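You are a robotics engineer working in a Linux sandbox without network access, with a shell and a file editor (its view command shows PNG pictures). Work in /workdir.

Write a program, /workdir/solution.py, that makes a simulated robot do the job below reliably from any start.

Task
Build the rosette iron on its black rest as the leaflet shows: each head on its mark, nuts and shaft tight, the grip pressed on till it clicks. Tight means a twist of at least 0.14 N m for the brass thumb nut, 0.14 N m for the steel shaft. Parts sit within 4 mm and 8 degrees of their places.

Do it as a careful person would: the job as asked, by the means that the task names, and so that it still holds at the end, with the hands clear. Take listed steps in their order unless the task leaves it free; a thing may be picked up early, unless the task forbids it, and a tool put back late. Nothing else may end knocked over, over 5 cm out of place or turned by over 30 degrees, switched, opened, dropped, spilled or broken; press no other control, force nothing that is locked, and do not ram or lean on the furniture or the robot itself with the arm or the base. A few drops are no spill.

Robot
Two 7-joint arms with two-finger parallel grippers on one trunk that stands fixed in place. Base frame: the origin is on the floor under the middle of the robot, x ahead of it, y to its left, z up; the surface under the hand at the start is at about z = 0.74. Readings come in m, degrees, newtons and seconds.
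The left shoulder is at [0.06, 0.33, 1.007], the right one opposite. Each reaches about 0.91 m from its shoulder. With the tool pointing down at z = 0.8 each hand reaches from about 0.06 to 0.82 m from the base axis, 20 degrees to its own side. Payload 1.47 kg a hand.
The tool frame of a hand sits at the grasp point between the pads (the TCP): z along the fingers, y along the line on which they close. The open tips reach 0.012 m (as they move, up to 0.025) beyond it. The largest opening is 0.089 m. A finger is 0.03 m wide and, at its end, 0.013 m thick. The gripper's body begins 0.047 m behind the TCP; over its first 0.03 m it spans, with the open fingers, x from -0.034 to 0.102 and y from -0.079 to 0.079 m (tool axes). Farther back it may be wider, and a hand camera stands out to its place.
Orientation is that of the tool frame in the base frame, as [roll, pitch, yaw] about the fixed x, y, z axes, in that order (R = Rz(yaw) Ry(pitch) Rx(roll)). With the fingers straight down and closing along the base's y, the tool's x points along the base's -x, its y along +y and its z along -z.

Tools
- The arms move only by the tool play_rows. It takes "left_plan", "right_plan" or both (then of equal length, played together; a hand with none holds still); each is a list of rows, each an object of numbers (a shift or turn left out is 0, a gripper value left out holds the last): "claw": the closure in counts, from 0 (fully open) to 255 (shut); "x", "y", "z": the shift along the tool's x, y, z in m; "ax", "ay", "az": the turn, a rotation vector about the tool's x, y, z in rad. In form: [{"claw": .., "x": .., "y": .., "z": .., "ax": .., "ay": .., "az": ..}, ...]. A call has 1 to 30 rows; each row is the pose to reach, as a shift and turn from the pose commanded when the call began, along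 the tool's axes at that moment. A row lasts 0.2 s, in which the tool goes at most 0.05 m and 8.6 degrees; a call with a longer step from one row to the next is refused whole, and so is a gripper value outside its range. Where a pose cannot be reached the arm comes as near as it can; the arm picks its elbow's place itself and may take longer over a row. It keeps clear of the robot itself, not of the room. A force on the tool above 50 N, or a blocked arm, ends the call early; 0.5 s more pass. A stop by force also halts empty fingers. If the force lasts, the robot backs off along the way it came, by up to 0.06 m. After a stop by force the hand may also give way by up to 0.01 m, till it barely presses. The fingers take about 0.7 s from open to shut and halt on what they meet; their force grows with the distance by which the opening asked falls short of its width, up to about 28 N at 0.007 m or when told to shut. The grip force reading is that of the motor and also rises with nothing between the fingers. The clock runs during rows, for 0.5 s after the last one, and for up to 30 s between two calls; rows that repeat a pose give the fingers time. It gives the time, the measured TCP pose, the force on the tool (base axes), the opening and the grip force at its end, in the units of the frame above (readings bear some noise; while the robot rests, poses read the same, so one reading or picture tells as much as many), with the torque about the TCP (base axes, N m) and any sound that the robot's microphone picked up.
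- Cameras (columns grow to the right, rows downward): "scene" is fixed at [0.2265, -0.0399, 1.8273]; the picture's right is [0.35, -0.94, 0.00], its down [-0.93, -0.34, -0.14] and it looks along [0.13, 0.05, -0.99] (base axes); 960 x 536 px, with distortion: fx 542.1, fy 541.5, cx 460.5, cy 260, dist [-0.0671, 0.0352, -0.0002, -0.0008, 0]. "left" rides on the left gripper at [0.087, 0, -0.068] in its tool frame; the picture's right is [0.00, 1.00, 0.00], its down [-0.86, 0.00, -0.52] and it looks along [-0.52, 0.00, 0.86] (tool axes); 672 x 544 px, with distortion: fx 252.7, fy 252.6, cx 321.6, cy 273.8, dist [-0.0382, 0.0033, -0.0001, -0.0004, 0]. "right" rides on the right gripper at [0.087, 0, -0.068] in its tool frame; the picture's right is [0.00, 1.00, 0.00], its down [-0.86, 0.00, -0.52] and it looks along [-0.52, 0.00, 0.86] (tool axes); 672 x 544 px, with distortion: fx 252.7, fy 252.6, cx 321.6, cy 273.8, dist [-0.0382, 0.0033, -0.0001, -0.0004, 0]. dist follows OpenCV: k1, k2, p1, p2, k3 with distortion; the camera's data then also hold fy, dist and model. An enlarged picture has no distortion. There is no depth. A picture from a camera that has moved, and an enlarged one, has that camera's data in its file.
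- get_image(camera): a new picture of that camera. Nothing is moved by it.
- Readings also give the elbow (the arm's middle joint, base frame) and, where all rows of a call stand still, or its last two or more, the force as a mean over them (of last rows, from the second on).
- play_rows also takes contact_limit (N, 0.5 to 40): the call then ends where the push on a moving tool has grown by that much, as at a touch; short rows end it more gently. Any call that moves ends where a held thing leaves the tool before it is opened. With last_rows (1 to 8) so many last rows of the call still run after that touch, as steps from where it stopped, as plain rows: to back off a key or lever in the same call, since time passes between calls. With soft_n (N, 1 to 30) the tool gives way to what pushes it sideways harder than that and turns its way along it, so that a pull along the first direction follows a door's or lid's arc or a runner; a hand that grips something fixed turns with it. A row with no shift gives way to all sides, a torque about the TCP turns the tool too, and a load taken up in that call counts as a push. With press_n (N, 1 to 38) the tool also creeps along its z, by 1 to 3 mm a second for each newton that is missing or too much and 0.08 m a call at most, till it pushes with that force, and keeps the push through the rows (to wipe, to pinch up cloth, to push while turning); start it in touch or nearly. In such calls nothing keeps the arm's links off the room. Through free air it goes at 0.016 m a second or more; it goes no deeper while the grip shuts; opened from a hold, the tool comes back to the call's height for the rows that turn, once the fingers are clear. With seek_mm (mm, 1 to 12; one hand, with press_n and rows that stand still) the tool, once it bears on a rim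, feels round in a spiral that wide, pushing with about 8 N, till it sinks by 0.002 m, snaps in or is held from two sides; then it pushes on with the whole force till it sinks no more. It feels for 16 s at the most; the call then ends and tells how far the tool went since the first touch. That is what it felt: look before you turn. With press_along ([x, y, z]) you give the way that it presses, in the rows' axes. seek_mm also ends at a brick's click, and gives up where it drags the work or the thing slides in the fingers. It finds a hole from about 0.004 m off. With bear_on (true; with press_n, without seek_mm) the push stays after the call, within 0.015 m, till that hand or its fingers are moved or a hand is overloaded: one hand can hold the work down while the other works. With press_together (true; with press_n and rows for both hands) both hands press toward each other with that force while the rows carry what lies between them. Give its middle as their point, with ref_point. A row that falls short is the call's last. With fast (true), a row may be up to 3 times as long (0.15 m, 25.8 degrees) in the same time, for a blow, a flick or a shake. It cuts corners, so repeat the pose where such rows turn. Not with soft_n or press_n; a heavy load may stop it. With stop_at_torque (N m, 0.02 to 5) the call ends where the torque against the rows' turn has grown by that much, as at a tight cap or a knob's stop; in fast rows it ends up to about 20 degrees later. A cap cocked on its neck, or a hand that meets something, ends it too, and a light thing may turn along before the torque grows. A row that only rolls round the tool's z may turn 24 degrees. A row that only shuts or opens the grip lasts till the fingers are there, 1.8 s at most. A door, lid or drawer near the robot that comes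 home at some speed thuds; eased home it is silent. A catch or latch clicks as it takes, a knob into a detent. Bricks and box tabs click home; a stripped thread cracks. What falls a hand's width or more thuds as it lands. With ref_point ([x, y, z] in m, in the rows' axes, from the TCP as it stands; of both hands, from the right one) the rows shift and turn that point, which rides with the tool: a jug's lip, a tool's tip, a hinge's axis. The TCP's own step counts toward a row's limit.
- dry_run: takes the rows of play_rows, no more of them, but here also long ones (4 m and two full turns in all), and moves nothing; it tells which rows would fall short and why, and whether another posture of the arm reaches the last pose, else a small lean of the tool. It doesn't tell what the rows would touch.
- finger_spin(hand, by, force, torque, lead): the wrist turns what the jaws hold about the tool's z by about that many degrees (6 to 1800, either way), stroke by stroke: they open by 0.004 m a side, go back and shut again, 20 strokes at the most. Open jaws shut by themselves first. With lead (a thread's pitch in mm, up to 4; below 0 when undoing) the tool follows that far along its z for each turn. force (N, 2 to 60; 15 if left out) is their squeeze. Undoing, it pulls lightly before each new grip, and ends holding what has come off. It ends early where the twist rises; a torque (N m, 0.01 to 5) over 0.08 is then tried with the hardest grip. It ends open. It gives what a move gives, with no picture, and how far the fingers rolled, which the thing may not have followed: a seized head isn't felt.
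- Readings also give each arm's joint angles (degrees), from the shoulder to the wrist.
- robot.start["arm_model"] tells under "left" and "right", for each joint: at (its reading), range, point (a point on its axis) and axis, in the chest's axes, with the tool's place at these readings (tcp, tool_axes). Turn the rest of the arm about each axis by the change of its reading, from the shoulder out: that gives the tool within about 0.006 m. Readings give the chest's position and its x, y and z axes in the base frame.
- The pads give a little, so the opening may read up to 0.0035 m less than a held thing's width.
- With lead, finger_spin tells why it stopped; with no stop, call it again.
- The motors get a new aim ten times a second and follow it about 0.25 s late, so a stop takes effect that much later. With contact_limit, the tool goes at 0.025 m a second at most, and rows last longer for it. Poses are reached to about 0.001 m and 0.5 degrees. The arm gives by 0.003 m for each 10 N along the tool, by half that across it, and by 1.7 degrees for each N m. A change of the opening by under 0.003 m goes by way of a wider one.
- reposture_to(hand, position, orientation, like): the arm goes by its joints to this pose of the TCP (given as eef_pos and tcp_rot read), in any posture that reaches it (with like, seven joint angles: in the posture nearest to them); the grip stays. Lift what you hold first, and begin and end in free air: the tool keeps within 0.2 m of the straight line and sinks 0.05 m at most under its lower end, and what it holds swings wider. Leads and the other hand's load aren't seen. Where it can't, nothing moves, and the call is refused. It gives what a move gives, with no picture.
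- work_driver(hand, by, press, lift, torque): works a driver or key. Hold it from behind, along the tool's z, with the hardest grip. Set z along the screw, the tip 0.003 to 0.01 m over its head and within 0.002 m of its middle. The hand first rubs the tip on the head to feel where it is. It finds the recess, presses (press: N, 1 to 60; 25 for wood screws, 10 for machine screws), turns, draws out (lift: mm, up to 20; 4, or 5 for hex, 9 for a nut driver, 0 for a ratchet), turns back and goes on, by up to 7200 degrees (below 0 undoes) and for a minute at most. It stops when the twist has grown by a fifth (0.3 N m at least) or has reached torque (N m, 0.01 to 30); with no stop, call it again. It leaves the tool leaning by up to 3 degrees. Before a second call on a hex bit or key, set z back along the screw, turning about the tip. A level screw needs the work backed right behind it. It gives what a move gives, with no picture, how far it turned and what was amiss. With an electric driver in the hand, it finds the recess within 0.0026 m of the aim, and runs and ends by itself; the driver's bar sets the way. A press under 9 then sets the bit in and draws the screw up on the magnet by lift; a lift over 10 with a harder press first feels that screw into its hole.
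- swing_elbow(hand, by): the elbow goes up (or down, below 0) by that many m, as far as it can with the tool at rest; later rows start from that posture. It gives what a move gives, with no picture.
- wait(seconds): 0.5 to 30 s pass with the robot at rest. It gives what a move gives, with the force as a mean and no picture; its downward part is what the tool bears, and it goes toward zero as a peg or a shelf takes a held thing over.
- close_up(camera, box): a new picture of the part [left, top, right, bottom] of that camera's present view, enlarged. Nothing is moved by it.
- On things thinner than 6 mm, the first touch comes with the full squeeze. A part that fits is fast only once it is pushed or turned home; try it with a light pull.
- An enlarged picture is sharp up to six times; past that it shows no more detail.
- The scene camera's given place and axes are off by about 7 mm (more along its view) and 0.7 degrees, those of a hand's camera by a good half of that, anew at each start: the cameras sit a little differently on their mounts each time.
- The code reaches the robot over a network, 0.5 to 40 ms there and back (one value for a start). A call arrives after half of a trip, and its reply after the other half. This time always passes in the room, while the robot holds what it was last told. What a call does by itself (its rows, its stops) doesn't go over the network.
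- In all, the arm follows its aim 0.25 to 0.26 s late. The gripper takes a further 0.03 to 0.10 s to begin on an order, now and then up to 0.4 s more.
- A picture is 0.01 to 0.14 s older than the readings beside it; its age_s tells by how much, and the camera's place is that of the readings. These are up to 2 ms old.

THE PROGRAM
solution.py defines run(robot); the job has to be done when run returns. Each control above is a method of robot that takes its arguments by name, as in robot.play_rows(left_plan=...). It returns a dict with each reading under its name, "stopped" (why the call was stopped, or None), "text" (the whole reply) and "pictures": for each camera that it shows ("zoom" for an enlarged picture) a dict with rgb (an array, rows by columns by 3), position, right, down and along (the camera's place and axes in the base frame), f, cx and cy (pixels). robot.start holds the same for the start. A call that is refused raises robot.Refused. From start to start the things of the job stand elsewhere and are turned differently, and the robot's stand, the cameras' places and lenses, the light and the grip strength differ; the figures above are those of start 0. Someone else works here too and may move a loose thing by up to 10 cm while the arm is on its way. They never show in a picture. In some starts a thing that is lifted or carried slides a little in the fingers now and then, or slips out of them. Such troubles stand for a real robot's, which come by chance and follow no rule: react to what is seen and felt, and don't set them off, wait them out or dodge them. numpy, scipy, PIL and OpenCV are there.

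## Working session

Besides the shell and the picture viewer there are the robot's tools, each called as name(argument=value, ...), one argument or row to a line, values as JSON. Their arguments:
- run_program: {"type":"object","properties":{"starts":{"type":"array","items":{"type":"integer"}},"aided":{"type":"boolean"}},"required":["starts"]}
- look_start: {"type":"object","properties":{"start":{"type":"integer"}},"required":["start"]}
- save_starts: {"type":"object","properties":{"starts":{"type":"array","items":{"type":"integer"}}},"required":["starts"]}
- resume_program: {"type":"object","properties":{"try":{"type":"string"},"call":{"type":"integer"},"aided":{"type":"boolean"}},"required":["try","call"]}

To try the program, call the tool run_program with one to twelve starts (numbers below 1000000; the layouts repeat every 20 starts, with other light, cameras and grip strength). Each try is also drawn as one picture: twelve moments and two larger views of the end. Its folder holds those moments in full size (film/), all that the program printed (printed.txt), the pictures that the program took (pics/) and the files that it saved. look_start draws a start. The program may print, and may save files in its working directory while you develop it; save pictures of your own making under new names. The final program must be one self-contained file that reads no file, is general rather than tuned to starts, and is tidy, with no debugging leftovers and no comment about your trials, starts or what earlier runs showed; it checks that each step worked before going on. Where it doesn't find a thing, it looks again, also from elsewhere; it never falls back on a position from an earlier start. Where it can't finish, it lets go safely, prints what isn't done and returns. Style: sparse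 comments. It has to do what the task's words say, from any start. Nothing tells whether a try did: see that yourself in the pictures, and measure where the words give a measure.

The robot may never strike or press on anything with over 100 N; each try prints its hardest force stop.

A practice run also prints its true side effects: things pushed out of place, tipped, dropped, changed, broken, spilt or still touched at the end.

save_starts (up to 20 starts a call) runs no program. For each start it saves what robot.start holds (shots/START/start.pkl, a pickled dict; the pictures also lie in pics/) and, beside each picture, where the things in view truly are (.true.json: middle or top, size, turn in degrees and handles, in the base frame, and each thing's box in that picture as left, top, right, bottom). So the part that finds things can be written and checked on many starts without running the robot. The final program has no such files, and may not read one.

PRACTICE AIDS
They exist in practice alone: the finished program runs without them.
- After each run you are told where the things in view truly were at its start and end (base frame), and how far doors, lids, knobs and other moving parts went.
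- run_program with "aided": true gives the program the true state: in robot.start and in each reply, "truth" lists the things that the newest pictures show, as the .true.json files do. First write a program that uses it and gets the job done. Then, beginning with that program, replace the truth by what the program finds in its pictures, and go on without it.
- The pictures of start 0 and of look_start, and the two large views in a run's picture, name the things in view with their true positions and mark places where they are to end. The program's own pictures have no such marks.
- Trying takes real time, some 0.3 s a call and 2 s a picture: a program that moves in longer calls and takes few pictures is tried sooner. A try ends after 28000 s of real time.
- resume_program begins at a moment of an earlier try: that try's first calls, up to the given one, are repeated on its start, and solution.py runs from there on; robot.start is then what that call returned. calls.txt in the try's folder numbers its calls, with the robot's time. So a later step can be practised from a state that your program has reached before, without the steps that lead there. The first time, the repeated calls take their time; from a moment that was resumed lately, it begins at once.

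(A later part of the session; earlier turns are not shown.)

View /workdir/v/sc1.png

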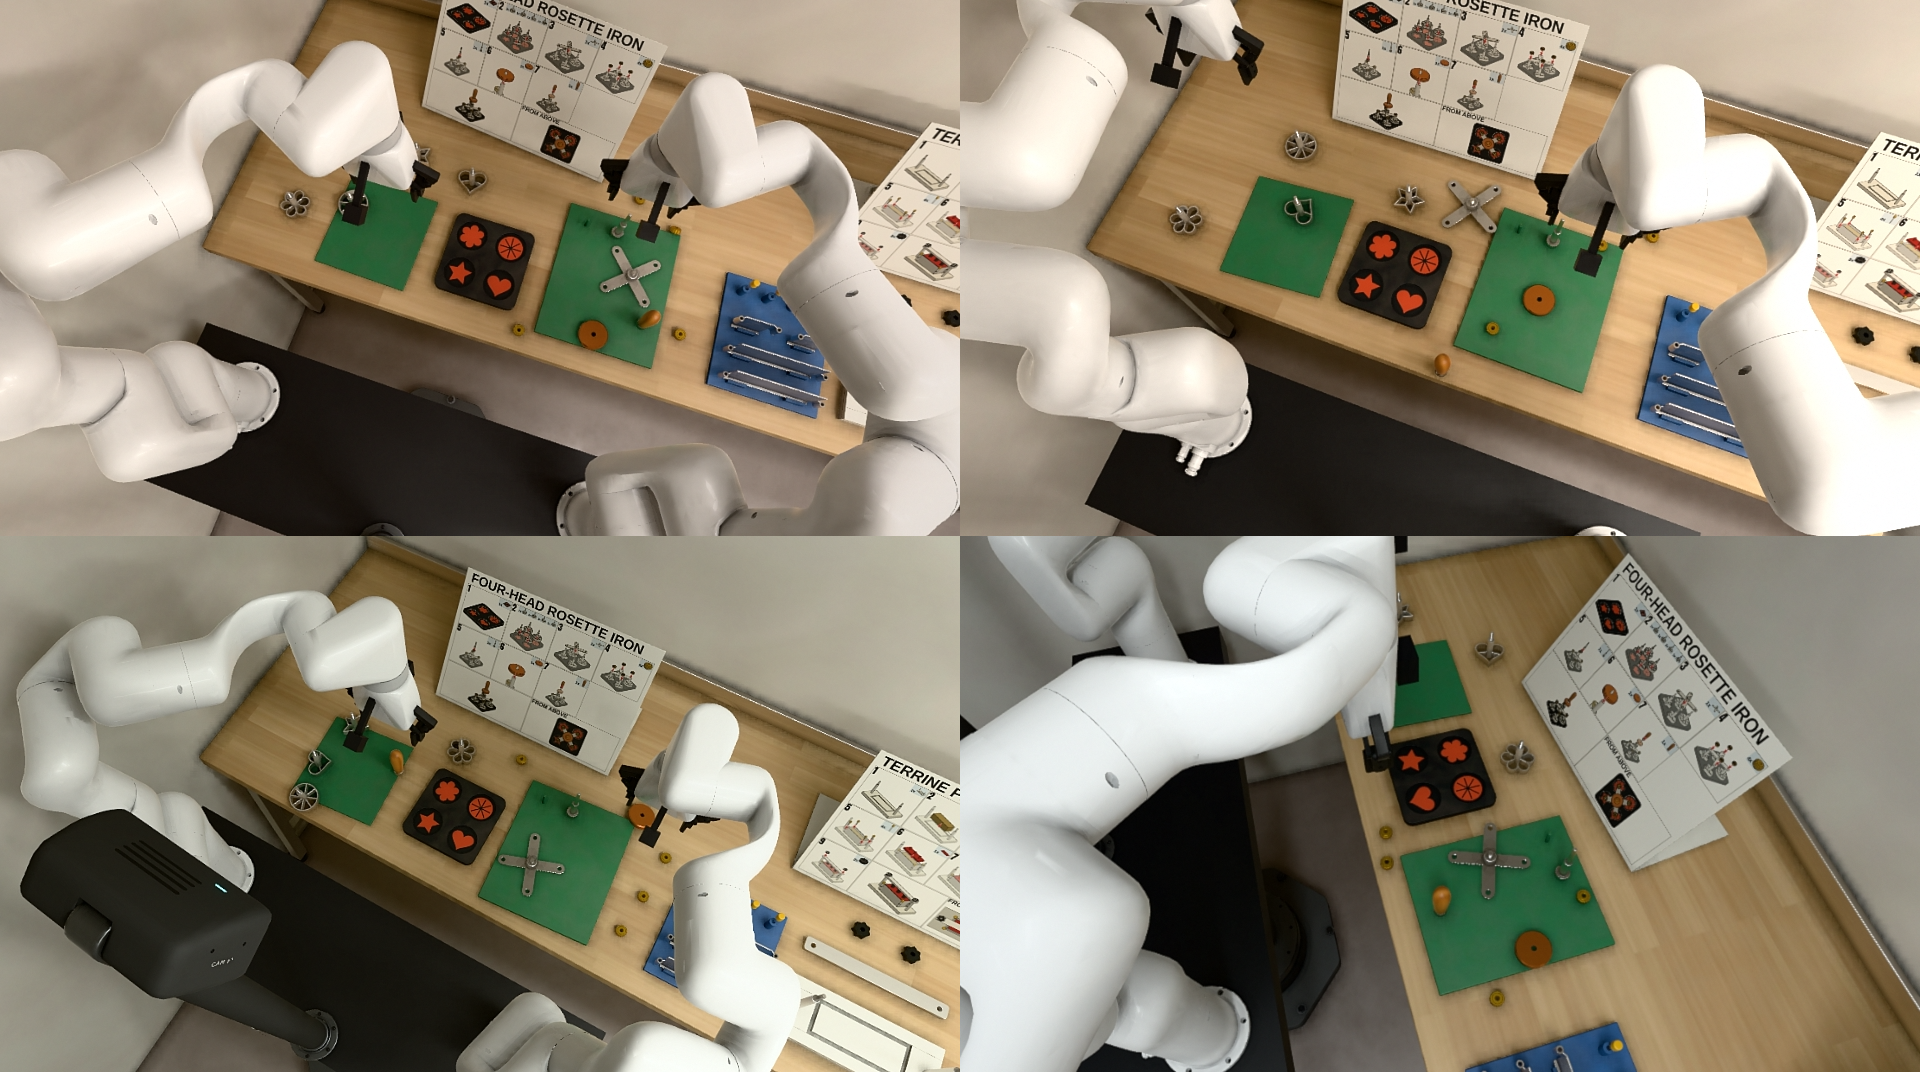

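```bash
cd /workdir; cat > solution.py <<'EOF'
import numpy as np, cv2
def run(robot):
    print(list(robot.start.keys()))
    for i,b in enumerate([[460,100,760,360],[510,125,610,205],[570,135,670,225],[630,145,730,235],[485,180,585,260],[545,190,645,270],[470,230,570,310],[540,245,660,345],[250,220,470,400],[460,290,720,470]]):
        r=robot.close_up(camera='scene',box=b)
        p=r['pictures']['zoom']
        print(i,{k:(v if k!='rgb' else v.shape) for k,v in p.items()})
    print(r['text'])
EOF
```

```text
(no output)
```

run_program(
  starts=[2],
)

```text
start 2: the program ran to its end; ended at 1 s after 10 calls; force stops 0; side effects: none; picture: runs/002_start2/film.png
truly, at the start (base frame, m): star head middle [0.624, 0.121, 0.773], turned 179.0 degrees; heart head middle [0.48, 0.347, 0.778], turned 112.0 degrees; wheel head middle [0.472, 0.196, 0.778], turned -47.0 degrees; flower head middle [0.626, 0.229, 0.773], turned -113.0 degrees; steel cross middle [0.483, -0.293, 0.763], turned -77.0 degrees; copper splash guard middle [0.63, -0.056, 0.745], turned 54.0 degrees; brass thumb nut middle [0.454, 0.116, 0.746], turned -141.0 degrees; brass thumb nut middle [0.527, -0.4, 0.754], turned -41.0 degrees; brass thumb nut middle [0.515, -0.122, 0.746], turned 115.0 degrees; brass thumb nut middle [0.636, -0.358, 0.754], turned -40.0 degrees; steel shaft middle [0.587, -0.256, 0.799], turned -77.0 degrees; wooden grip middle [0.595, 0.034, 0.782], turned -45.0 degrees; green silicone mat middle [0.461, 0.263, 0.742], turned -90.0 degrees; green drying board middle [0.492, -0.291, 0.759], turned -77.0 degrees; black iron rest middle [0.45, -0.01, 0.746], turned -90.0 degrees; yellow mould pin middle [0.546, -0.505, 0.78], turned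 -90.0 degrees
truly, at the end (base frame, m): star head middle [0.624, 0.121, 0.773], turned 179.0 degrees; heart head middle [0.48, 0.347, 0.778], turned 112.0 degrees; wheel head middle [0.472, 0.196, 0.778], turned -47.0 degrees; flower head middle [0.626, 0.229, 0.773], turned -113.0 degrees; steel cross middle [0.483, -0.293, 0.763], turned -77.0 degrees; copper splash guard middle [0.63, -0.056, 0.745], turned 54.0 degrees; brass thumb nut middle [0.454, 0.116, 0.746], turned -141.0 degrees; brass thumb nut middle [0.527, -0.4, 0.754], turned -41.0 degrees; brass thumb nut middle [0.515, -0.122, 0.746], turned 115.0 degrees; brass thumb nut middle [0.636, -0.358, 0.754], turned -40.0 degrees; steel shaft middle [0.587, -0.256, 0.799], turned -77.0 degrees; wooden grip middle [0.595, 0.034, 0.782], turned -45.0 degrees; green silicone mat middle [0.461, 0.263, 0.742], turned -90.0 degrees; green drying board middle [0.492, -0.291, 0.759], turned -77.0 degrees; black iron rest middle [0.45, -0.01, 0.746], turned -90.0 degrees; yellow mould pin middle [0.546, -0.505, 0.78], turned -90.0 degrees
7357, -0.2947]), 'f': 1417.7, 'cx': 170.9, 'cy': 330.9, 'age_s': 0.108, 'rgb': (538, 960, 3)}
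1 {'position': array([ 0.01  , -0.7337,  1.121 ]), 'right': array([ 0.7699, -0.6382,  0.    ]), 'down': array([-0.1881, -0.2269, -0.9556]), 'along': array([ 0.6099,  0.7357, -0.2947]), 'f': 4635.4, 'cx': -185.6, 'cy': 904.1, 'age_s': 0.055, 'rgb': (538, 960, 3)}
2 {'position': array([ 0.01  , -0.7337,  1.121 ]), 'right': array([ 0.7699, -0.6382,  0.    ]), 'down': array([-0.1881, -0.2269, -0.9556]), 'along': array([ 0.6099,  0.7357, -0.2947]), 'f': 4113.9, 'cx': -468.4, 'cy': 745.0, 'age_s': 0.115, 'rgb': (538, 960, 3)}
3 {'position': array([ 0.01  , -0.7337,  1.121 ]), 'right': array([ 0.7699, -0.6382,  0.    ]), 'down': array([-0.1881, -0.2269, -0.9556]), 'along': array([ 0.6099,  0.7357, -0.2947]), 'f': 4102.2, 'cx': -825.0, 'cy': 685.7, 'age_s': 0.108, 'rgb': (538, 960, 3)}
4 {'position': array([ 0.01  , -0.7337,  1.121 ]), 'right': array([ 0.7699, -0.6382,  0.    ]), 'down': array([-0.1881, -0.2269, -0.9556]), 'along': array([ 0.6099,  0.7357, -0.2947]), 'f': 4660.4, 'cx': -19.9, 'cy': 537.5, 'age_s': 0.111, 'rgb': (538, 960, 3)}
5 {'position': array([ 0.01  , -0.7337,  1.121 ]), 'right': array([ 0.7699, -0.6382,  0.    ]), 'down': array([-0.1881, -0.2269, -0.9556]), 'along': array([ 0.6099,  0.7357, -0.2947]), 'f': 4650.4, 'cx': -422.1, 'cy': 470.3, 'age_s': 0.105, 'rgb': (538, 960, 3)}
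6 {'position': array([ 0.01  , -0.7337,  1.121 ]), 'right': array([ 0.7699, -0.6382,  0.    ]), 'down': array([-0.1881, -0.2269, -0.9556]), 'along': array([ 0.6099,  0.7357, -0.2947]), 'f': 4665.4, 'cx': 80.3, 'cy': 201.6, 'age_s': 0.108, 'rgb': (538, 960, 3)}
7 {'position': array([ 0.01  , -0.7337,  1.121 ]), 'right': array([ 0.7699, -0.6382,  0.    ]), 'down': array([-0.1881, -0.2269, -0.9556]), 'along': array([ 0.6099,  0.7357, -0.2947]), 'f': 3713.9, 'cx': -267.9, 'cy': 80.4, 'age_s': 0.101, 'rgb': (538, 960, 3)}
8 {'position': array([ 0.01  , -0.7337,  1.121 ]), 'right': array([ 0.7699, -0.6382,  0.    ]), 'down': array([-0.1881, -0.2269, -0.9556]), 'along': array([ 0.6099,  0.7357, -0.2947]), 'f': 2062.9, 'cx': 779.9, 'cy': 119.1, 'age_s': 0.094, 'rgb': (538, 960, 3)}
9 {'position': array([ 0.01  , -0.7337,  1.121 ]), 'right': array([ 0.7699, -0.6382,  0.    ]), 'down': array([-0.1881, -0.2269, -0.9556]), 'along': array([ 0.6099,  0.7357, -0.2947]), 'f': 2042.4, 'cx': 94.3, 'cy': -88.1, 'age_s': 0.108, 'rgb': (538, 960, 3)}
2.93 times; it has an f, cx and cy of its own
```

```bash
cd /workdir; ls -R runs/002_start2 | head -50; cat runs/002_start2/calls.txt | head; head -3 runs/002_start2/printed.txt
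```

```text
runs/002_start2:
calls.txt
film
film.png
pics
printed.txt
solution.py

runs/002_start2/film:
00_0s.png
01_0s.png
02_0s.png
03_0s.png
04_0s.png
05_0s.png
06_1s.png
07_1s.png
08_1s.png
09_1s.png
10_1s.png
11_1s.png

runs/002_start2/pics:
000_left.json
000_left.png
000_right.json
000_right.png
000_scene.json
000_scene.png
001_zoom.json
001_zoom.png
002_zoom.json
002_zoom.png
003_zoom.json
003_zoom.png
004_zoom.json
004_zoom.png
005_zoom.json
005_zoom.png
006_zoom.json
006_zoom.png
007_zoom.json
007_zoom.png
008_zoom.json
008_zoom.png
009_zoom.json
009_zoom.png
010_zoom.json
010_zoom.png
1 0.1 s close_up
2 0.2 s close_up
3 0.3 s close_up
4 0.3 s close_up
5 0.4 s close_up
6 0.5 s close_up
7 0.5 s close_up
8 0.6 s close_up
9 0.6 s close_up
10 0.7 s close_up
['stopped', 'text', 't', 'left_eef_pos', 'left_tcp_rot', 'left_wrist_force', 'left_moment', 'left_finger_gap', 'left_grasp_force', 'left_joint angles', 'left_elbow', 'right_eef_pos', 'right_tcp_rot', 'right_wrist_force', 'right_moment', 'right_finger_gap', 'right_grasp_force', 'right_joint angles', 'right_elbow', 'chest position', 'chest axes', 'pictures', 'arm_model']
0 {'position': array([ 0.01  , -0.7337,  1.121 ]), 'right': array([ 0.7699, -0.6382,  0.    ]), 'down': array([-0.1881, -0.2269, -0.9556]), 'along': array([ 0.6099,  0.7357, -0.2947]), 'f': 1417.7, 'cx': 170.9, 'cy': 330.9, 'age_s': 0.108, 'rgb': (538, 960, 3)}
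1 {'position': array([ 0.01  , -0.7337,  1.121 ]), 'right': array([ 0.7699, -0.6382,  0.    ]), 'down': array([-0.1881, -0.2269, -0.9556]), 'along': array([ 0.6099,  0.7357, -0.2947]), 'f': 4635.4, 'cx': -185.6, 'cy': 904.1, 'age_s': 0.055, 'rgb': (538, 960, 3)}
```

```bash
cd /workdir; mkdir -p tools; cat > tools/mont.py <<'EOF'
import sys,cv2,numpy as np
# mont.py out cols scale files...
out,cols,sc=sys.argv[1],int(sys.argv[2]),float(sys.argv[3])
ims=[]
for f in sys.argv[4:]:
    im=cv2.imread(f)
    im=cv2.resize(im,None,fx=sc,fy=sc,interpolation=cv2.INTER_AREA if sc<1 else cv2.INTER_CUBIC)
    cv2.putText(im,'/'.join(f.split('/')[-3:]).replace('/pics','').replace('.png',''),(3,14),0,0.45,(255,0,255),1)
    ims.append(im)
H=max(i.shape[0] for i in ims);W=max(i.shape[1] for i in ims)
rows=(len(ims)+cols-1)//cols
M=np.zeros((rows*H,cols*W,3),np.uint8)
for k,im in enumerate(ims):
    M[k//cols*H:k//cols*H+im.shape[0],k%cols*W:k%cols*W+im.shape[1]]=im
cv2.imwrite(out,M)
EOF
P=runs/002_start2/pics; python3 tools/mont.py v/a.png 2 1 $P/00{2,3,4,5,6,7}_zoom.png;  python3 tools/mont.py v/b.png 2 1 $P/0{01,08,09,10}_zoom.png
```

```text
(no output)
```

View /workdir/v/a.png

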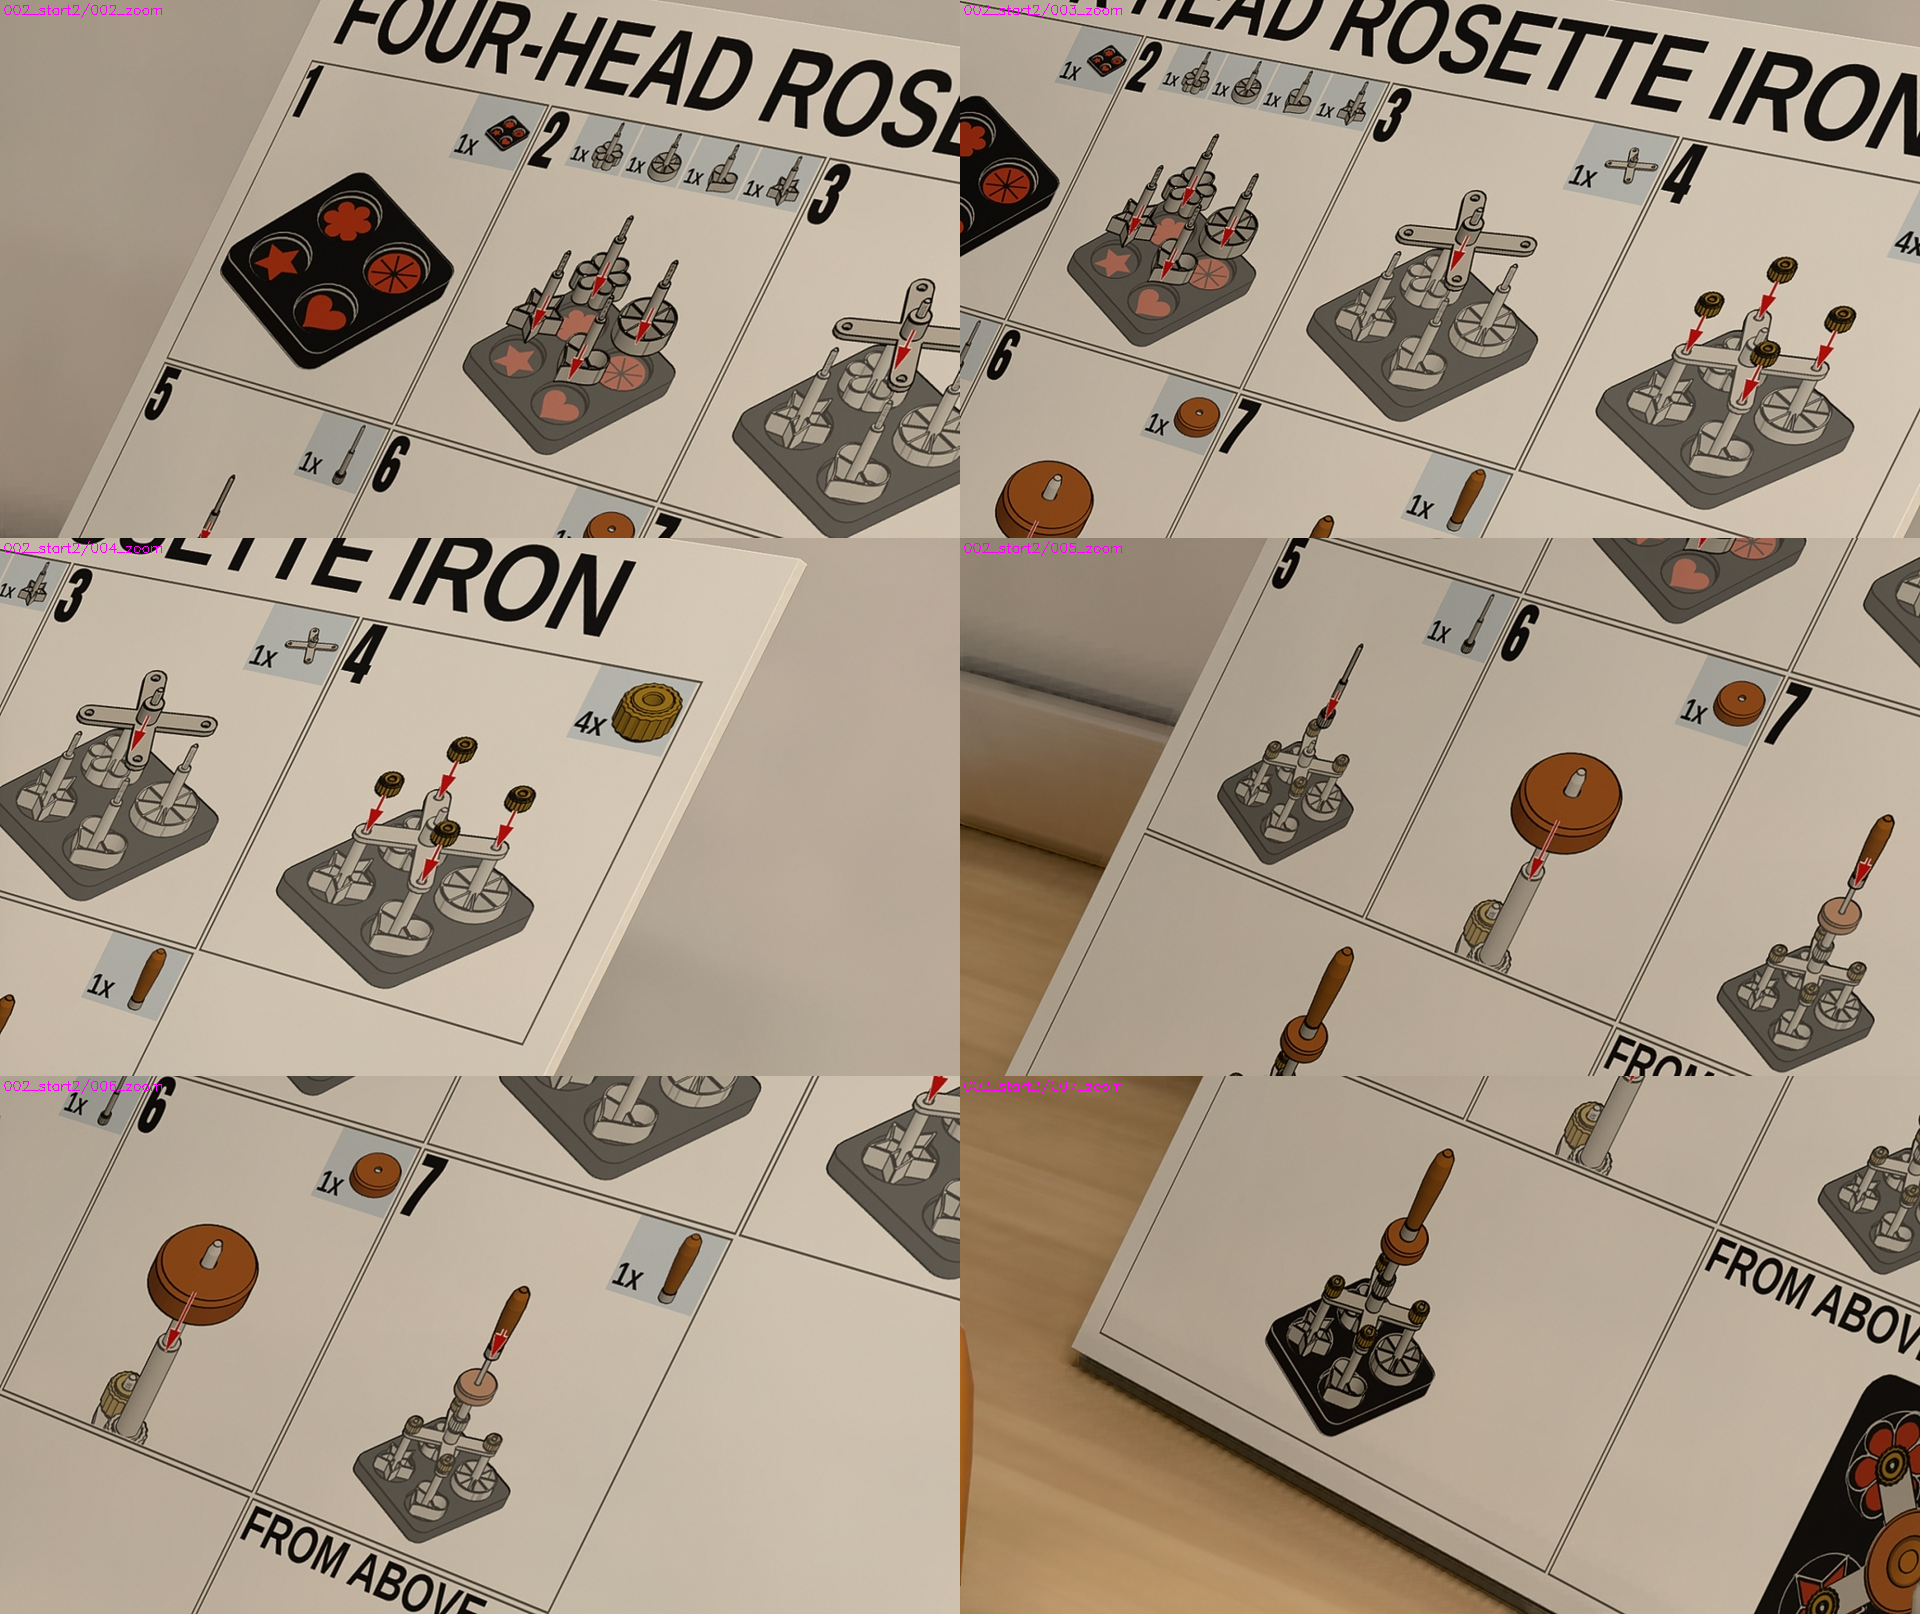

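View /workdir/v/b.png

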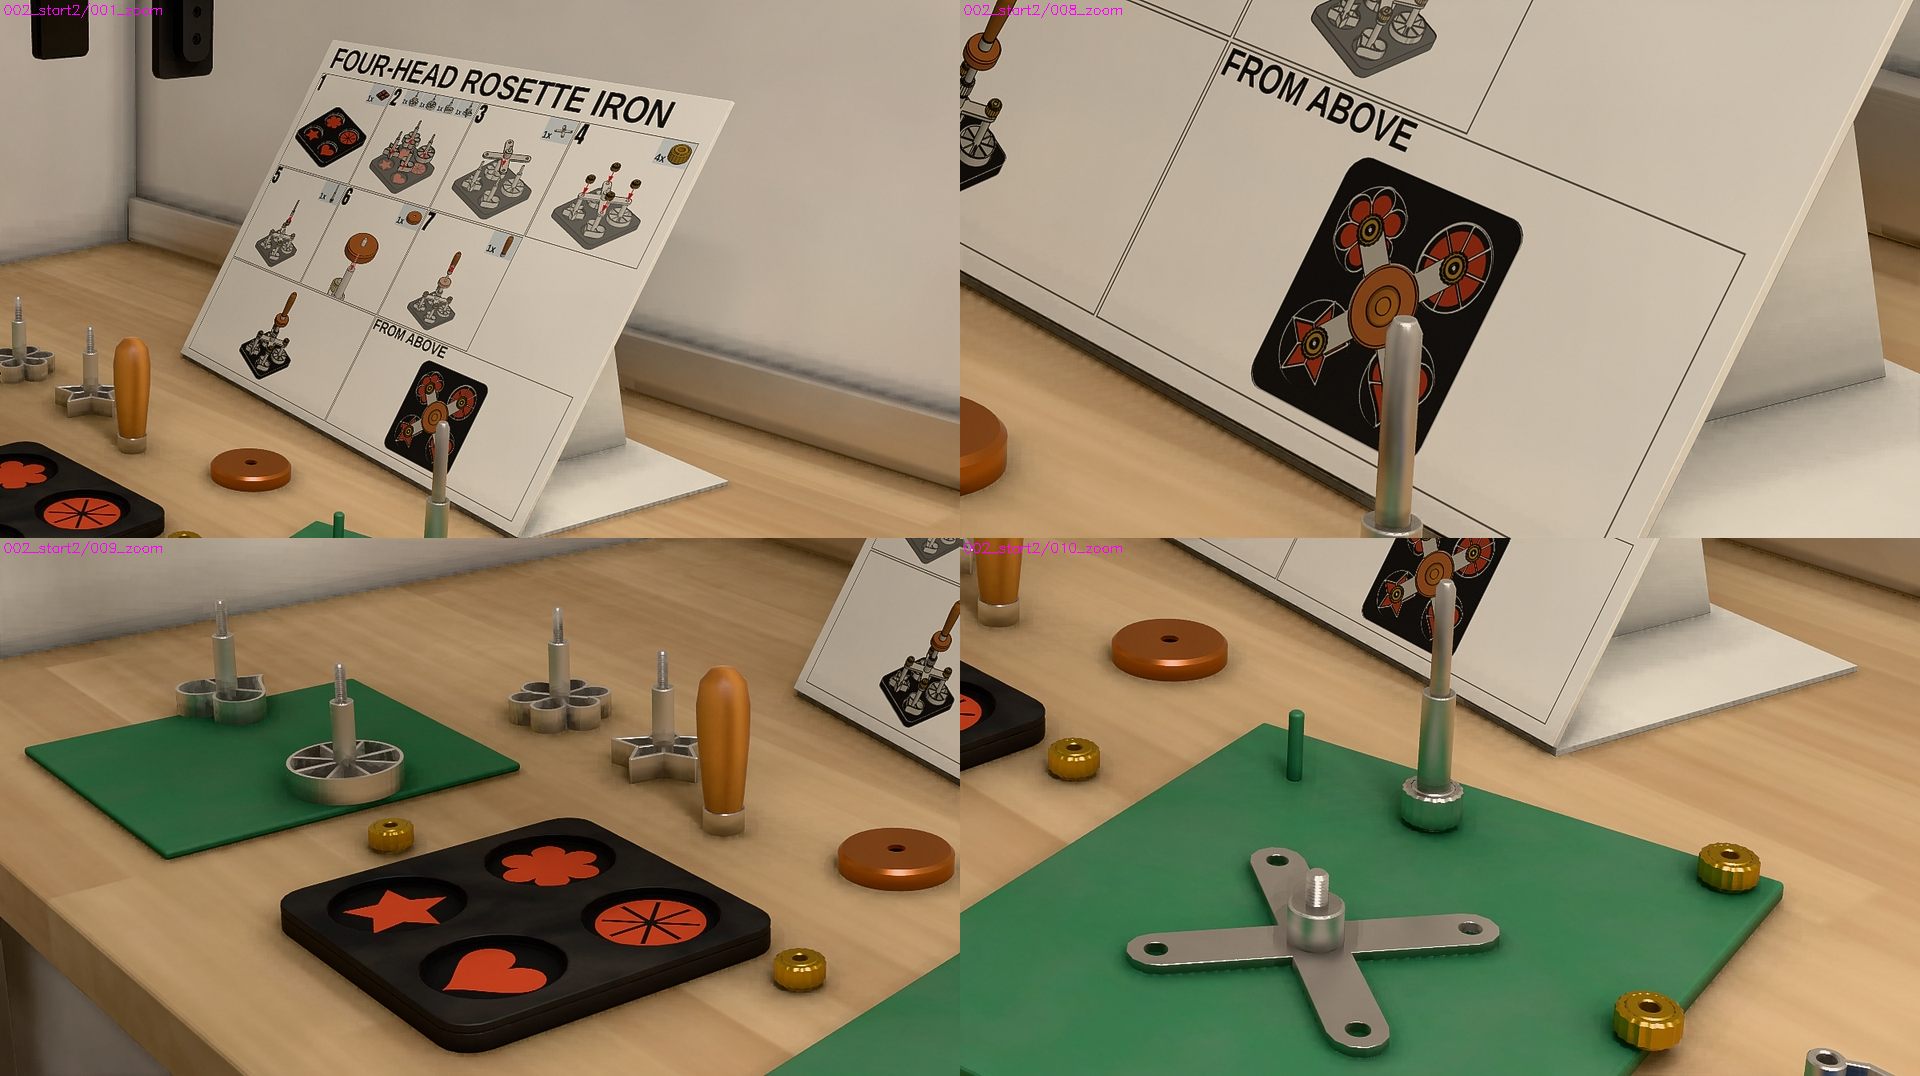

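```bash
cd /workdir; mkdir -p exp; cat > exp/base.py <<'EOF'
import time, pickle
import numpy as np, cv2
from scipy.spatial.transform import Rotation as Rot
def Rdown(yaw, tilt=0):
    return Rot.from_euler('z', yaw, degrees=True).as_matrix() @ np.diag([1., -1, -1]) @ Rot.from_euler('y', tilt, degrees=True).as_matrix()
class B:
    def __init__(s, robot):
        s.r = robot; s.last = robot.start; s.n=0; s.log=[]
    def pose(s, h):
        return np.array(s.last[h+'_eef_pos']), Rot.from_euler('xyz', s.last[h+'_tcp_rot'], degrees=True).as_matrix()
    def yaw(s,h):
        R=s.pose(h)[1]; return np.degrees(np.arctan2(R[1,0],R[0,0]))
    def rows(s, h, p, R, step=0.04, astep=8, claw=None, hold=0):
        p0, R0 = s.pose(h)
        d = R0.T @ (np.array(p) - p0); w = Rot.from_matrix(R0.T @ R).as_rotvec()
        n = int(max(1, np.ceil(np.linalg.norm(d)/step), np.ceil(np.degrees(np.linalg.norm(w))/astep)))
        out = []
        for i in list(range(1, n+1))+[n]*hold:
            a = i/n
            r = dict(zip(['x','y','z','ax','ay','az'], map(float, np.r_[d*a, w*a])))
            if claw is not None: r['claw'] = claw
            out.append(r)
        return out
    def play(s, h, rows, **kw):
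        s.last = s.r.play_rows(**{h+'_plan': rows}, **kw)
        return s.last
    def go(s, h, p, R=None, step=0.04, astep=8, claw=None, hold=0, **kw):
        if R is None: R = s.pose(h)[1]
        return s.play(h, s.rows(h, p, R, step, astep, claw, hold), **kw)
    def fine(s,h,p,R,**kw):
        s.go(h,p,R,**kw); s.go(h,p,R)
    def claw(s,h,c):
        return s.play(h,[{'claw':c}])
    def show(s, h, tag=''):
        l=s.last
        print(tag, 't',l['t'], l[h+'_eef_pos'], l[h+'_tcp_rot'], 'F',l[h+'_wrist_force'], 'M',l[h+'_moment'], 'gap',l[h+'_finger_gap'], l[h+'_grasp_force'], 'q7', l[h+'_joint angles'][6], l['stopped'] or '', extra(l))
    def zoom(s, cam, P, k=3):
        pic = s.cam(cam)
        u,v = project(pic, np.array(P))
        H,W = pic['rgb'].shape[:2]
        w,h = W/k/2, H/k/2
        u=np.clip(u,w,W-w); v=np.clip(v,h,H-h)
        r = s.r.close_up(camera=cam, box=[int(u-w),int(v-h),int(u+w),int(v+h)])
        return r['pictures']['zoom']
    def cam(s, cam):
        pic = dict(s.r.start['pictures'][cam]) if not hasattr(s,'pics') else dict(s.pics[cam])
        if cam != 'scene':
            p,R = s.pose(cam)
            pic['position'] = p + R@[0.087,0,-0.068]; pic['right']=R@[0,1,0]; pic['down']=R@[-0.8556,0,-0.5177]; pic['along']=R@[-0.5177,0,0.8556]
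        return pic
def extra(l):
    return ' | '.join(x for x in l['text'].split('\n') if not x.startswith(('t:','left_','right_','chest')))
def project(pic, P):
    d = P - pic['position']
    x, y = d@pic['right']/(d@pic['along']), d@pic['down']/(d@pic['along'])
    if 'dist' in pic:
        k=pic['dist']; r2=x*x+y*y; g=1+k[0]*r2+k[1]*r2*r2; x,y=x*g,y*g
    return pic['cx']+pic['f']*x, pic['cy']+pic.get('fy',pic['f'])*y
EOF
cat > exp/e1.py <<'EOF'
def run(robot):
    b=B(robot); t0=time.time()
    h='right'
    r=b.go(h,[0.48,-0.2,0.98],Rdown(180)); print(time.time()-t0, r.keys(), r.get('pictures',{}).keys()); print(r['text'])
    b.go(h,[0.48,-0.2,0.98],Rdown(180)); b.show(h)
    b.go(h,[0.48,-0.2,0.98],Rdown(180)); b.show(h)
    r=robot.dry_run(right_plan=[{'az':-2.0}]); print(r)
    r=robot.dry_run(right_plan=[{'az':2.0},{'az':4.0}]); print(r)
    r=robot.dry_run(right_plan=[{'x':-0.3},{'x':-0.5}]); print(r)
    t0=time.time(); r=robot.get_image(camera=h); print(time.time()-t0, r.keys(), r['text'])
    for c in [0,60,120,150,180,200,220,240,255]:
        b.claw(h,c); b.show(h,c)
        if c in (0,120,180,255):
            b.zoom('scene',b.pose(h)[0]+[0,0,0.04],2.5)
    b.claw(h,170)
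    b.go(h,[0.48,-0.2,0.98],Rdown(130)); b.show(h)
    b.zoom('scene',b.pose(h)[0]+[0,0,0.04],2.5)
    b.go(h,[0.48,-0.2,0.98],Rdown(50)); b.show(h)
    for c in [0,120,180,255]:
        b.claw(h,c); b.show(h,c)
        b.zoom('scene',b.pose(h)[0]+[0,0,0.04],2.5)
        robot.get_image(camera=h)
    t0=time.time(); p=b.zoom(h,b.pose(h)[0],3); print(time.time()-t0, {k:(v if k!='rgb' else v.shape) for k,v in p.items()})
    r=robot.close_up(camera=h,box=[0,0,672,300]);p=r['pictures']['zoom']; print(r['text'], {k:(v if k!='rgb' else v.shape) for k,v in p.items()})
    r=robot.close_up(camera=h,box=[0,0,672,544]);p=r['pictures']['zoom']; print(r['text'], {k:(v if k!='rgb' else v.shape) for k,v in p.items()})
EOF
cat exp/base.py exp/e1.py > solution.py
```

```text
(no output)
```

run_program(
  starts=[2],
)

```text
start 2: the program ran to its end; ended at 22 s after 39 calls; force stops 0; side effects: none; picture: runs/003_start2/film.png
truly, at the start (base frame, m): star head middle [0.624, 0.121, 0.773], turned 179.0 degrees; heart head middle [0.48, 0.347, 0.778], turned 112.0 degrees; wheel head middle [0.472, 0.196, 0.778], turned -47.0 degrees; flower head middle [0.626, 0.229, 0.773], turned -113.0 degrees; steel cross middle [0.483, -0.293, 0.763], turned -77.0 degrees; copper splash guard middle [0.63, -0.056, 0.745], turned 54.0 degrees; brass thumb nut middle [0.454, 0.116, 0.746], turned -141.0 degrees; brass thumb nut middle [0.527, -0.4, 0.754], turned -41.0 degrees; brass thumb nut middle [0.515, -0.122, 0.746], turned 115.0 degrees; brass thumb nut middle [0.636, -0.358, 0.754], turned -40.0 degrees; steel shaft middle [0.587, -0.256, 0.799], turned -77.0 degrees; wooden grip middle [0.595, 0.034, 0.782], turned -45.0 degrees; green silicone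 mat middle [0.461, 0.263, 0.742], turned -90.0 degrees; green drying board middle [0.492, -0.291, 0.759], turned -77.0 degrees; black iron rest middle [0.45, -0.01, 0.746], turned -90.0 degrees; yellow mould pin middle [0.546, -0.505, 0.78], turned -90.0 degrees
truly, at the end (base frame, m): star head middle [0.624, 0.121, 0.773], turned 179.0 degrees; heart head middle [0.48, 0.347, 0.778], turned 112.0 degrees; wheel head middle [0.472, 0.196, 0.778], turned -47.0 degrees; flower head middle [0.626, 0.229, 0.773], turned -113.0 degrees; steel cross middle [0.483, -0.293, 0.763], turned -77.0 degrees; copper splash guard middle [0.63, -0.056, 0.745], turned 54.0 degrees; brass thumb nut middle [0.454, 0.116, 0.746], turned -141.0 degrees; brass thumb nut middle [0.527, -0.4, 0.754], turned -41.0 degrees; brass thumb nut middle [0.515, -0.122, 0.746], turned 115.0 degrees; brass thumb nut middle [0.636, -0.358, 0.754], turned -40.0 degrees; steel shaft middle [0.587, -0.256, 0.799], turned -77.0 degrees; wooden grip middle [0.595, 0.034, 0.782], turned -45.0 degrees; green drying board middle [0.492, -0.291, 0.759], turned -77.0 degrees; black iron rest middle [0.45, -0.01, 0.746], turned -90.0 degrees; green silicone mat middle [0.461, 0.263, 0.742], turned -90.0 degrees; yellow mould pin middle [0.546, -0.505, 0.78], turned -90.0 degrees
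.2, 0.0, 0.4] M [-0.01, 0.01, 0.03] gap 0.0121 0.0 q7 -150.1  right joints allow a turn about the tool's z of: [330.0, -60.0]
240 t 10.5 [0.4796, -0.2, 0.9797] [-180.0, 0.1, -180.0] F [0.2, 0.9, 0.2] M [0.0, 0.03, 0.02] gap 0.006 0.1 q7 -150.1  right joints allow a turn about the tool's z of: [330.0, -60.0]
255 t 11.4 [0.4796, -0.2, 0.9797] [-180.0, 0.1, -180.0] F [0.3, -0.8, -0.5] M [-0.01, 0.0, 0.01] gap 0.0 22.9 q7 -150.1  right joints allow a turn about the tool's z of: [330.0, -60.0]
 t 14.6 [0.4792, -0.2, 0.9799] [-179.9, 0.0, 129.8] F [-0.2, 0.4, 0.5] M [-0.05, 0.0, 0.03] gap 0.03 0.1 q7 -103.6  right joints allow a turn about the tool's z of: [280.0, -110.0]
 t 17.2 [0.4808, -0.1993, 0.9797] [-179.9, 0.0, 50.0] F [0.4, 0.4, 0.4] M [-0.01, 0.0, -0.01] gap 0.03 0.1 q7 -26.6  right joints allow a turn about the tool's z of: [200.0, -190.0]
0 t 18.5 [0.4808, -0.1994, 0.9796] [-179.9, 0.0, 50.0] F [0.2, 0.4, -1.2] M [-0.01, 0.03, 0.04] gap 0.0886 0.1 q7 -26.7  right joints allow a turn about the tool's z of: [200.0, -190.0]
120 t 19.8 [0.4808, -0.1994, 0.9796] [-179.9, 0.0, 50.0] F [-0.1, -0.2, -0.3] M [-0.02, 0.04, -0.02] gap 0.0473 0.1 q7 -26.7  right joints allow a turn about the tool's z of: [200.0, -190.0]
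180 t 20.8 [0.4808, -0.1994, 0.9796] [-179.9, 0.0, 50.0] F [0.1, -0.8, 0.4] M [0.02, -0.02, -0.01] gap 0.0258 0.0 q7 -26.7  right joints allow a turn about the tool's z of: [200.0, -190.0]
255 t 22.1 [0.4808, -0.1994, 0.9796] [-179.9, 0.0, 50.0] F [-0.7, -0.7, 0.0] M [-0.02, -0.02, -0.02] gap 0.0 21.8 q7 -26.7  right joints allow a turn about the tool's z of: [200.0, -190.0]
0.9619090557098389 {'position': array([ 0.5366, -0.133 ,  1.047 ]), 'right': array([ 0.7654, -0.6436, -0.0012]), 'down': array([-0.5496, -0.6546,  0.5191]), 'along': array([-0.3349, -0.3967, -0.8548]), 'f': 737.0, 'cx': 337.4, 'cy': -12.3, 'age_s': 0.017, 'rgb': (544, 672, 3)}
0.91 times; it has an f, cx and cy of its own {'position': array([ 0.5366, -0.133 ,  1.047 ]), 'right': array([ 0.7654, -0.6436, -0.0012]), 'down': array([-0.5496, -0.6546,  0.5191]), 'along': array([-0.3349, -0.3967, -0.8548]), 'f': 228.8, 'cx': 319.5, 'cy': 286.2, 'age_s': 0.044, 'rgb': (544, 672, 3)}
0.90 times; it has an f, cx and cy of its own {'position': array([ 0.5366, -0.133 ,  1.047 ]), 'right': array([ 0.7654, -0.6436, -0.0012]), 'down': array([-0.5496, -0.6546,  0.5191]), 'along': array([-0.3349, -0.3967, -0.8548]), 'f': 227.7, 'cx': 320.0, 'cy': 273.6, 'age_s': 0.037, 'rgb': (544, 672, 3)}
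```

```bash
cd /workdir; cat runs/003_start2/printed.txt; ls runs/003_start2/pics | grep png
```

```text
0.8617031574249268 dict_keys(['stopped', 'text', 't', 'left_eef_pos', 'left_tcp_rot', 'left_wrist_force', 'left_moment', 'left_finger_gap', 'left_grasp_force', 'left_joint angles', 'left_elbow', 'right_eef_pos', 'right_tcp_rot', 'right_wrist_force', 'right_moment', 'right_finger_gap', 'right_grasp_force', 'right_joint angles', 'right_elbow', "right joints allow a turn about the tool's z of", 'chest position', 'chest axes', 'pictures']) dict_keys([])
t: 1.2
left_eef_pos: [0.4118, 0.2108, 1.0591]
left_tcp_rot: [180.0, 0.0, -180.0]
left_wrist_force: [0.6, -0.6, 0.6]
left_moment: [0.01, 0.03, -0.02]
left_finger_gap: 0.0888
left_grasp_force: 0.0
left_joint angles: [37.6, -21.9, -15.5, 122.5, -5.9, 78.6, -155.7]
left_elbow: [0.0185, 0.3798, 1.2975]
right_eef_pos: [0.4806, -0.1997, 0.9802]
right_tcp_rot: [-180.0, -0.1, 180.0]
right_wrist_force: [-0.1, 0.5, -0.1]
right_moment: [-0.01, 0.0, -0.02]
right_finger_gap: 0.0888
right_grasp_force: 0.1
right_joint angles: [87.9, -15.4, -65.4, 120.8, -15.2, 66.5, -150.6]
right_elbow: [0.1049, -0.3879, 1.2976]
right joints allow a turn about the tool's z of: [330.0, -60.0]
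chest position: [-0.0, -0.0001, 1.0071]
chest axes: [[1.0, 0.0, 0.0], [0.0, 1.0, 0.0], [0.0, 0.0, 1.0]]
 t 1.9 [0.4804, -0.2006, 0.9798] [-180.0, 0.1, -180.0] F [0.1, 0.0, -0.2] M [-0.03, -0.03, -0.01] gap 0.0888 0.2 q7 -150.3  right joints allow a turn about the tool's z of: [330.0, -60.0]
 t 2.7 [0.4795, -0.2, 0.9797] [-180.0, 0.1, -180.0] F [-0.4, -0.3, 0.2] M [0.04, 0.02, -0.01] gap 0.0888 0.1 q7 -150.1  right joints allow a turn about the tool's z of: [330.0, -60.0]
{'stopped': None, 'text': 'right hand would fall short: row 1 (row 1: joint 7 at its end (1 is at the shoulder); short by 0.001 m and 45.0 degrees; another posture of the arm reaches the last pose)', 'right hand would fall short': 'row 1 (row 1: joint 7 at its end (1 is at the shoulder); short by 0.001 m and 45.0 degrees; another posture of the arm reaches the last pose)', 'pictures': {}}
{'stopped': None, 'text': 'every row is in reach', 'every row is in reach': '', 'pictures': {}}
{'stopped': None, 'text': 'right hand would fall short: row 1, 2 (row 1: the arm is stretched; short by 0.045 m and 0.0 degrees; no clear posture reaches the last pose from here)', 'right hand would fall short': 'row 1, 2 (row 1: the arm is stretched; short by 0.045 m and 0.0 degrees; no clear posture reaches the last pose from here)', 'pictures': {}}
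1.8518388271331787 dict_keys(['stopped', 'text', 'taken', 'pictures']) taken
0 t 3.6 [0.4796, -0.2, 0.9797] [-180.0, 0.1, -180.0] F [-1.3, 0.0, -0.4] M [0.01, -0.02, 0.0] gap 0.0888 0.1 q7 -150.1  right joints allow a turn about the tool's z of: [330.0, -60.0]
60 t 4.6 [0.4796, -0.2, 0.9797] [-180.0, 0.1, -180.0] F [0.0, 0.1, -0.6] M [-0.01, -0.01, -0.01] gap 0.0679 0.0 q7 -150.1  right joints allow a turn about the tool's z of: [330.0, -60.0]
120 t 5.7 [0.4796, -0.2, 0.9797] [-180.0, 0.1, -180.0] F [0.4, 0.8, -0.6] M [-0.01, -0.03, -0.01] gap 0.0466 0.1 q7 -150.1  right joints allow a turn about the tool's z of: [330.0, -60.0]
150 t 6.7 [0.4796, -0.2, 0.9797] [-180.0, 0.1, -180.0] F [-0.1, 1.2, -0.3] M [-0.04, 0.03, -0.02] gap 0.0369 0.0 q7 -150.1  right joints allow a turn about the tool's z of: [330.0, -60.0]
180 t 7.6 [0.4796, -0.2, 0.9797] [-180.0, 0.1, -180.0] F [0.2, 0.6, 0.2] M [-0.05, 0.05, 0.01] gap 0.0257 0.0 q7 -150.1  right joints allow a turn about the tool's z of: [330.0, -60.0]
200 t 8.6 [0.4796, -0.2, 0.9797] [-180.0, 0.1, -180.0] F [-0.3, 0.6, -0.9] M [0.01, -0.03, 0.0] gap 0.0192 0.0 q7 -150.1  right joints allow a turn about the tool's z of: [330.0, -60.0]
220 t 9.6 [0.4796, -0.2, 0.9797] [-180.0, 0.1, -180.0] F [-0.2, 0.0, 0.4] M [-0.01, 0.01, 0.03] gap 0.0121 0.0 q7 -150.1  right joints allow a turn about the tool's z of: [330.0, -60.0]
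240 t 10.5 [0.4796, -0.2, 0.9797] [-180.0, 0.1, -180.0] F [0.2, 0.9, 0.2] M [0.0, 0.03, 0.02] gap 0.006 0.1 q7 -150.1  right joints allow a turn about the tool's z of: [330.0, -60.0]
255 t 11.4 [0.4796, -0.2, 0.9797] [-180.0, 0.1, -180.0] F [0.3, -0.8, -0.5] M [-0.01, 0.0, 0.01] gap 0.0 22.9 q7 -150.1  right joints allow a turn about the tool's z of: [330.0, -60.0]
 t 14.6 [0.4792, -0.2, 0.9799] [-179.9, 0.0, 129.8] F [-0.2, 0.4, 0.5] M [-0.05, 0.0, 0.03] gap 0.03 0.1 q7 -103.6  right joints allow a turn about the tool's z of: [280.0, -110.0]
 t 17.2 [0.4808, -0.1993, 0.9797] [-179.9, 0.0, 50.0] F [0.4, 0.4, 0.4] M [-0.01, 0.0, -0.01] gap 0.03 0.1 q7 -26.6  right joints allow a turn about the tool's z of: [200.0, -190.0]
0 t 18.5 [0.4808, -0.1994, 0.9796] [-179.9, 0.0, 50.0] F [0.2, 0.4, -1.2] M [-0.01, 0.03, 0.04] gap 0.0886 0.1 q7 -26.7  right joints allow a turn about the tool's z of: [200.0, -190.0]
120 t 19.8 [0.4808, -0.1994, 0.9796] [-179.9, 0.0, 50.0] F [-0.1, -0.2, -0.3] M [-0.02, 0.04, -0.02] gap 0.0473 0.1 q7 -26.7  right joints allow a turn about the tool's z of: [200.0, -190.0]
180 t 20.8 [0.4808, -0.1994, 0.9796] [-179.9, 0.0, 50.0] F [0.1, -0.8, 0.4] M [0.02, -0.02, -0.01] gap 0.0258 0.0 q7 -26.7  right joints allow a turn about the tool's z of: [200.0, -190.0]
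255 t 22.1 [0.4808, -0.1994, 0.9796] [-179.9, 0.0, 50.0] F [-0.7, -0.7, 0.0] M [-0.02, -0.02, -0.02] gap 0.0 21.8 q7 -26.7  right joints allow a turn about the tool's z of: [200.0, -190.0]
0.9619090557098389 {'position': array([ 0.5366, -0.133 ,  1.047 ]), 'right': array([ 0.7654, -0.6436, -0.0012]), 'down': array([-0.5496, -0.6546,  0.5191]), 'along': array([-0.3349, -0.3967, -0.8548]), 'f': 737.0, 'cx': 337.4, 'cy': -12.3, 'age_s': 0.017, 'rgb': (544, 672, 3)}
0.91 times; it has an f, cx and cy of its own {'position': array([ 0.5366, -0.133 ,  1.047 ]), 'right': array([ 0.7654, -0.6436, -0.0012]), 'down': array([-0.5496, -0.6546,  0.5191]), 'along': array([-0.3349, -0.3967, -0.8548]), 'f': 228.8, 'cx': 319.5, 'cy': 286.2, 'age_s': 0.044, 'rgb': (544, 672, 3)}
0.90 times; it has an f, cx and cy of its own {'position': array([ 0.5366, -0.133 ,  1.047 ]), 'right': array([ 0.7654, -0.6436, -0.0012]), 'down': array([-0.5496, -0.6546,  0.5191]), 'along': array([-0.3349, -0.3967, -0.8548]), 'f': 227.7, 'cx': 320.0, 'cy': 273.6, 'age_s': 0.037, 'rgb': (544, 672, 3)}
000_left.png
000_right.png
000_scene.png
007_right.png
009_zoom.png
013_zoom.png
016_zoom.png
022_zoom.png
025_zoom.png
029_zoom.png
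030_right.png
032_zoom.png
033_right.png
035_zoom.png
036_right.png
038_zoom.png
039_right.png
040_zoom.png
042_zoom.png
043_zoom.png
```

```bash
cd /workdir; P=runs/003_start2/pics; python3 tools/mont.py v/a.png 3 0.65 $P/0{09,13,16,22,25,29,32,35,38}_zoom.png;  python3 tools/mont.py v/b.png 3 0.9 $P/0{07,30,33,36,39}_right.png $P/043_zoom.png
```

```text
(no output)
```

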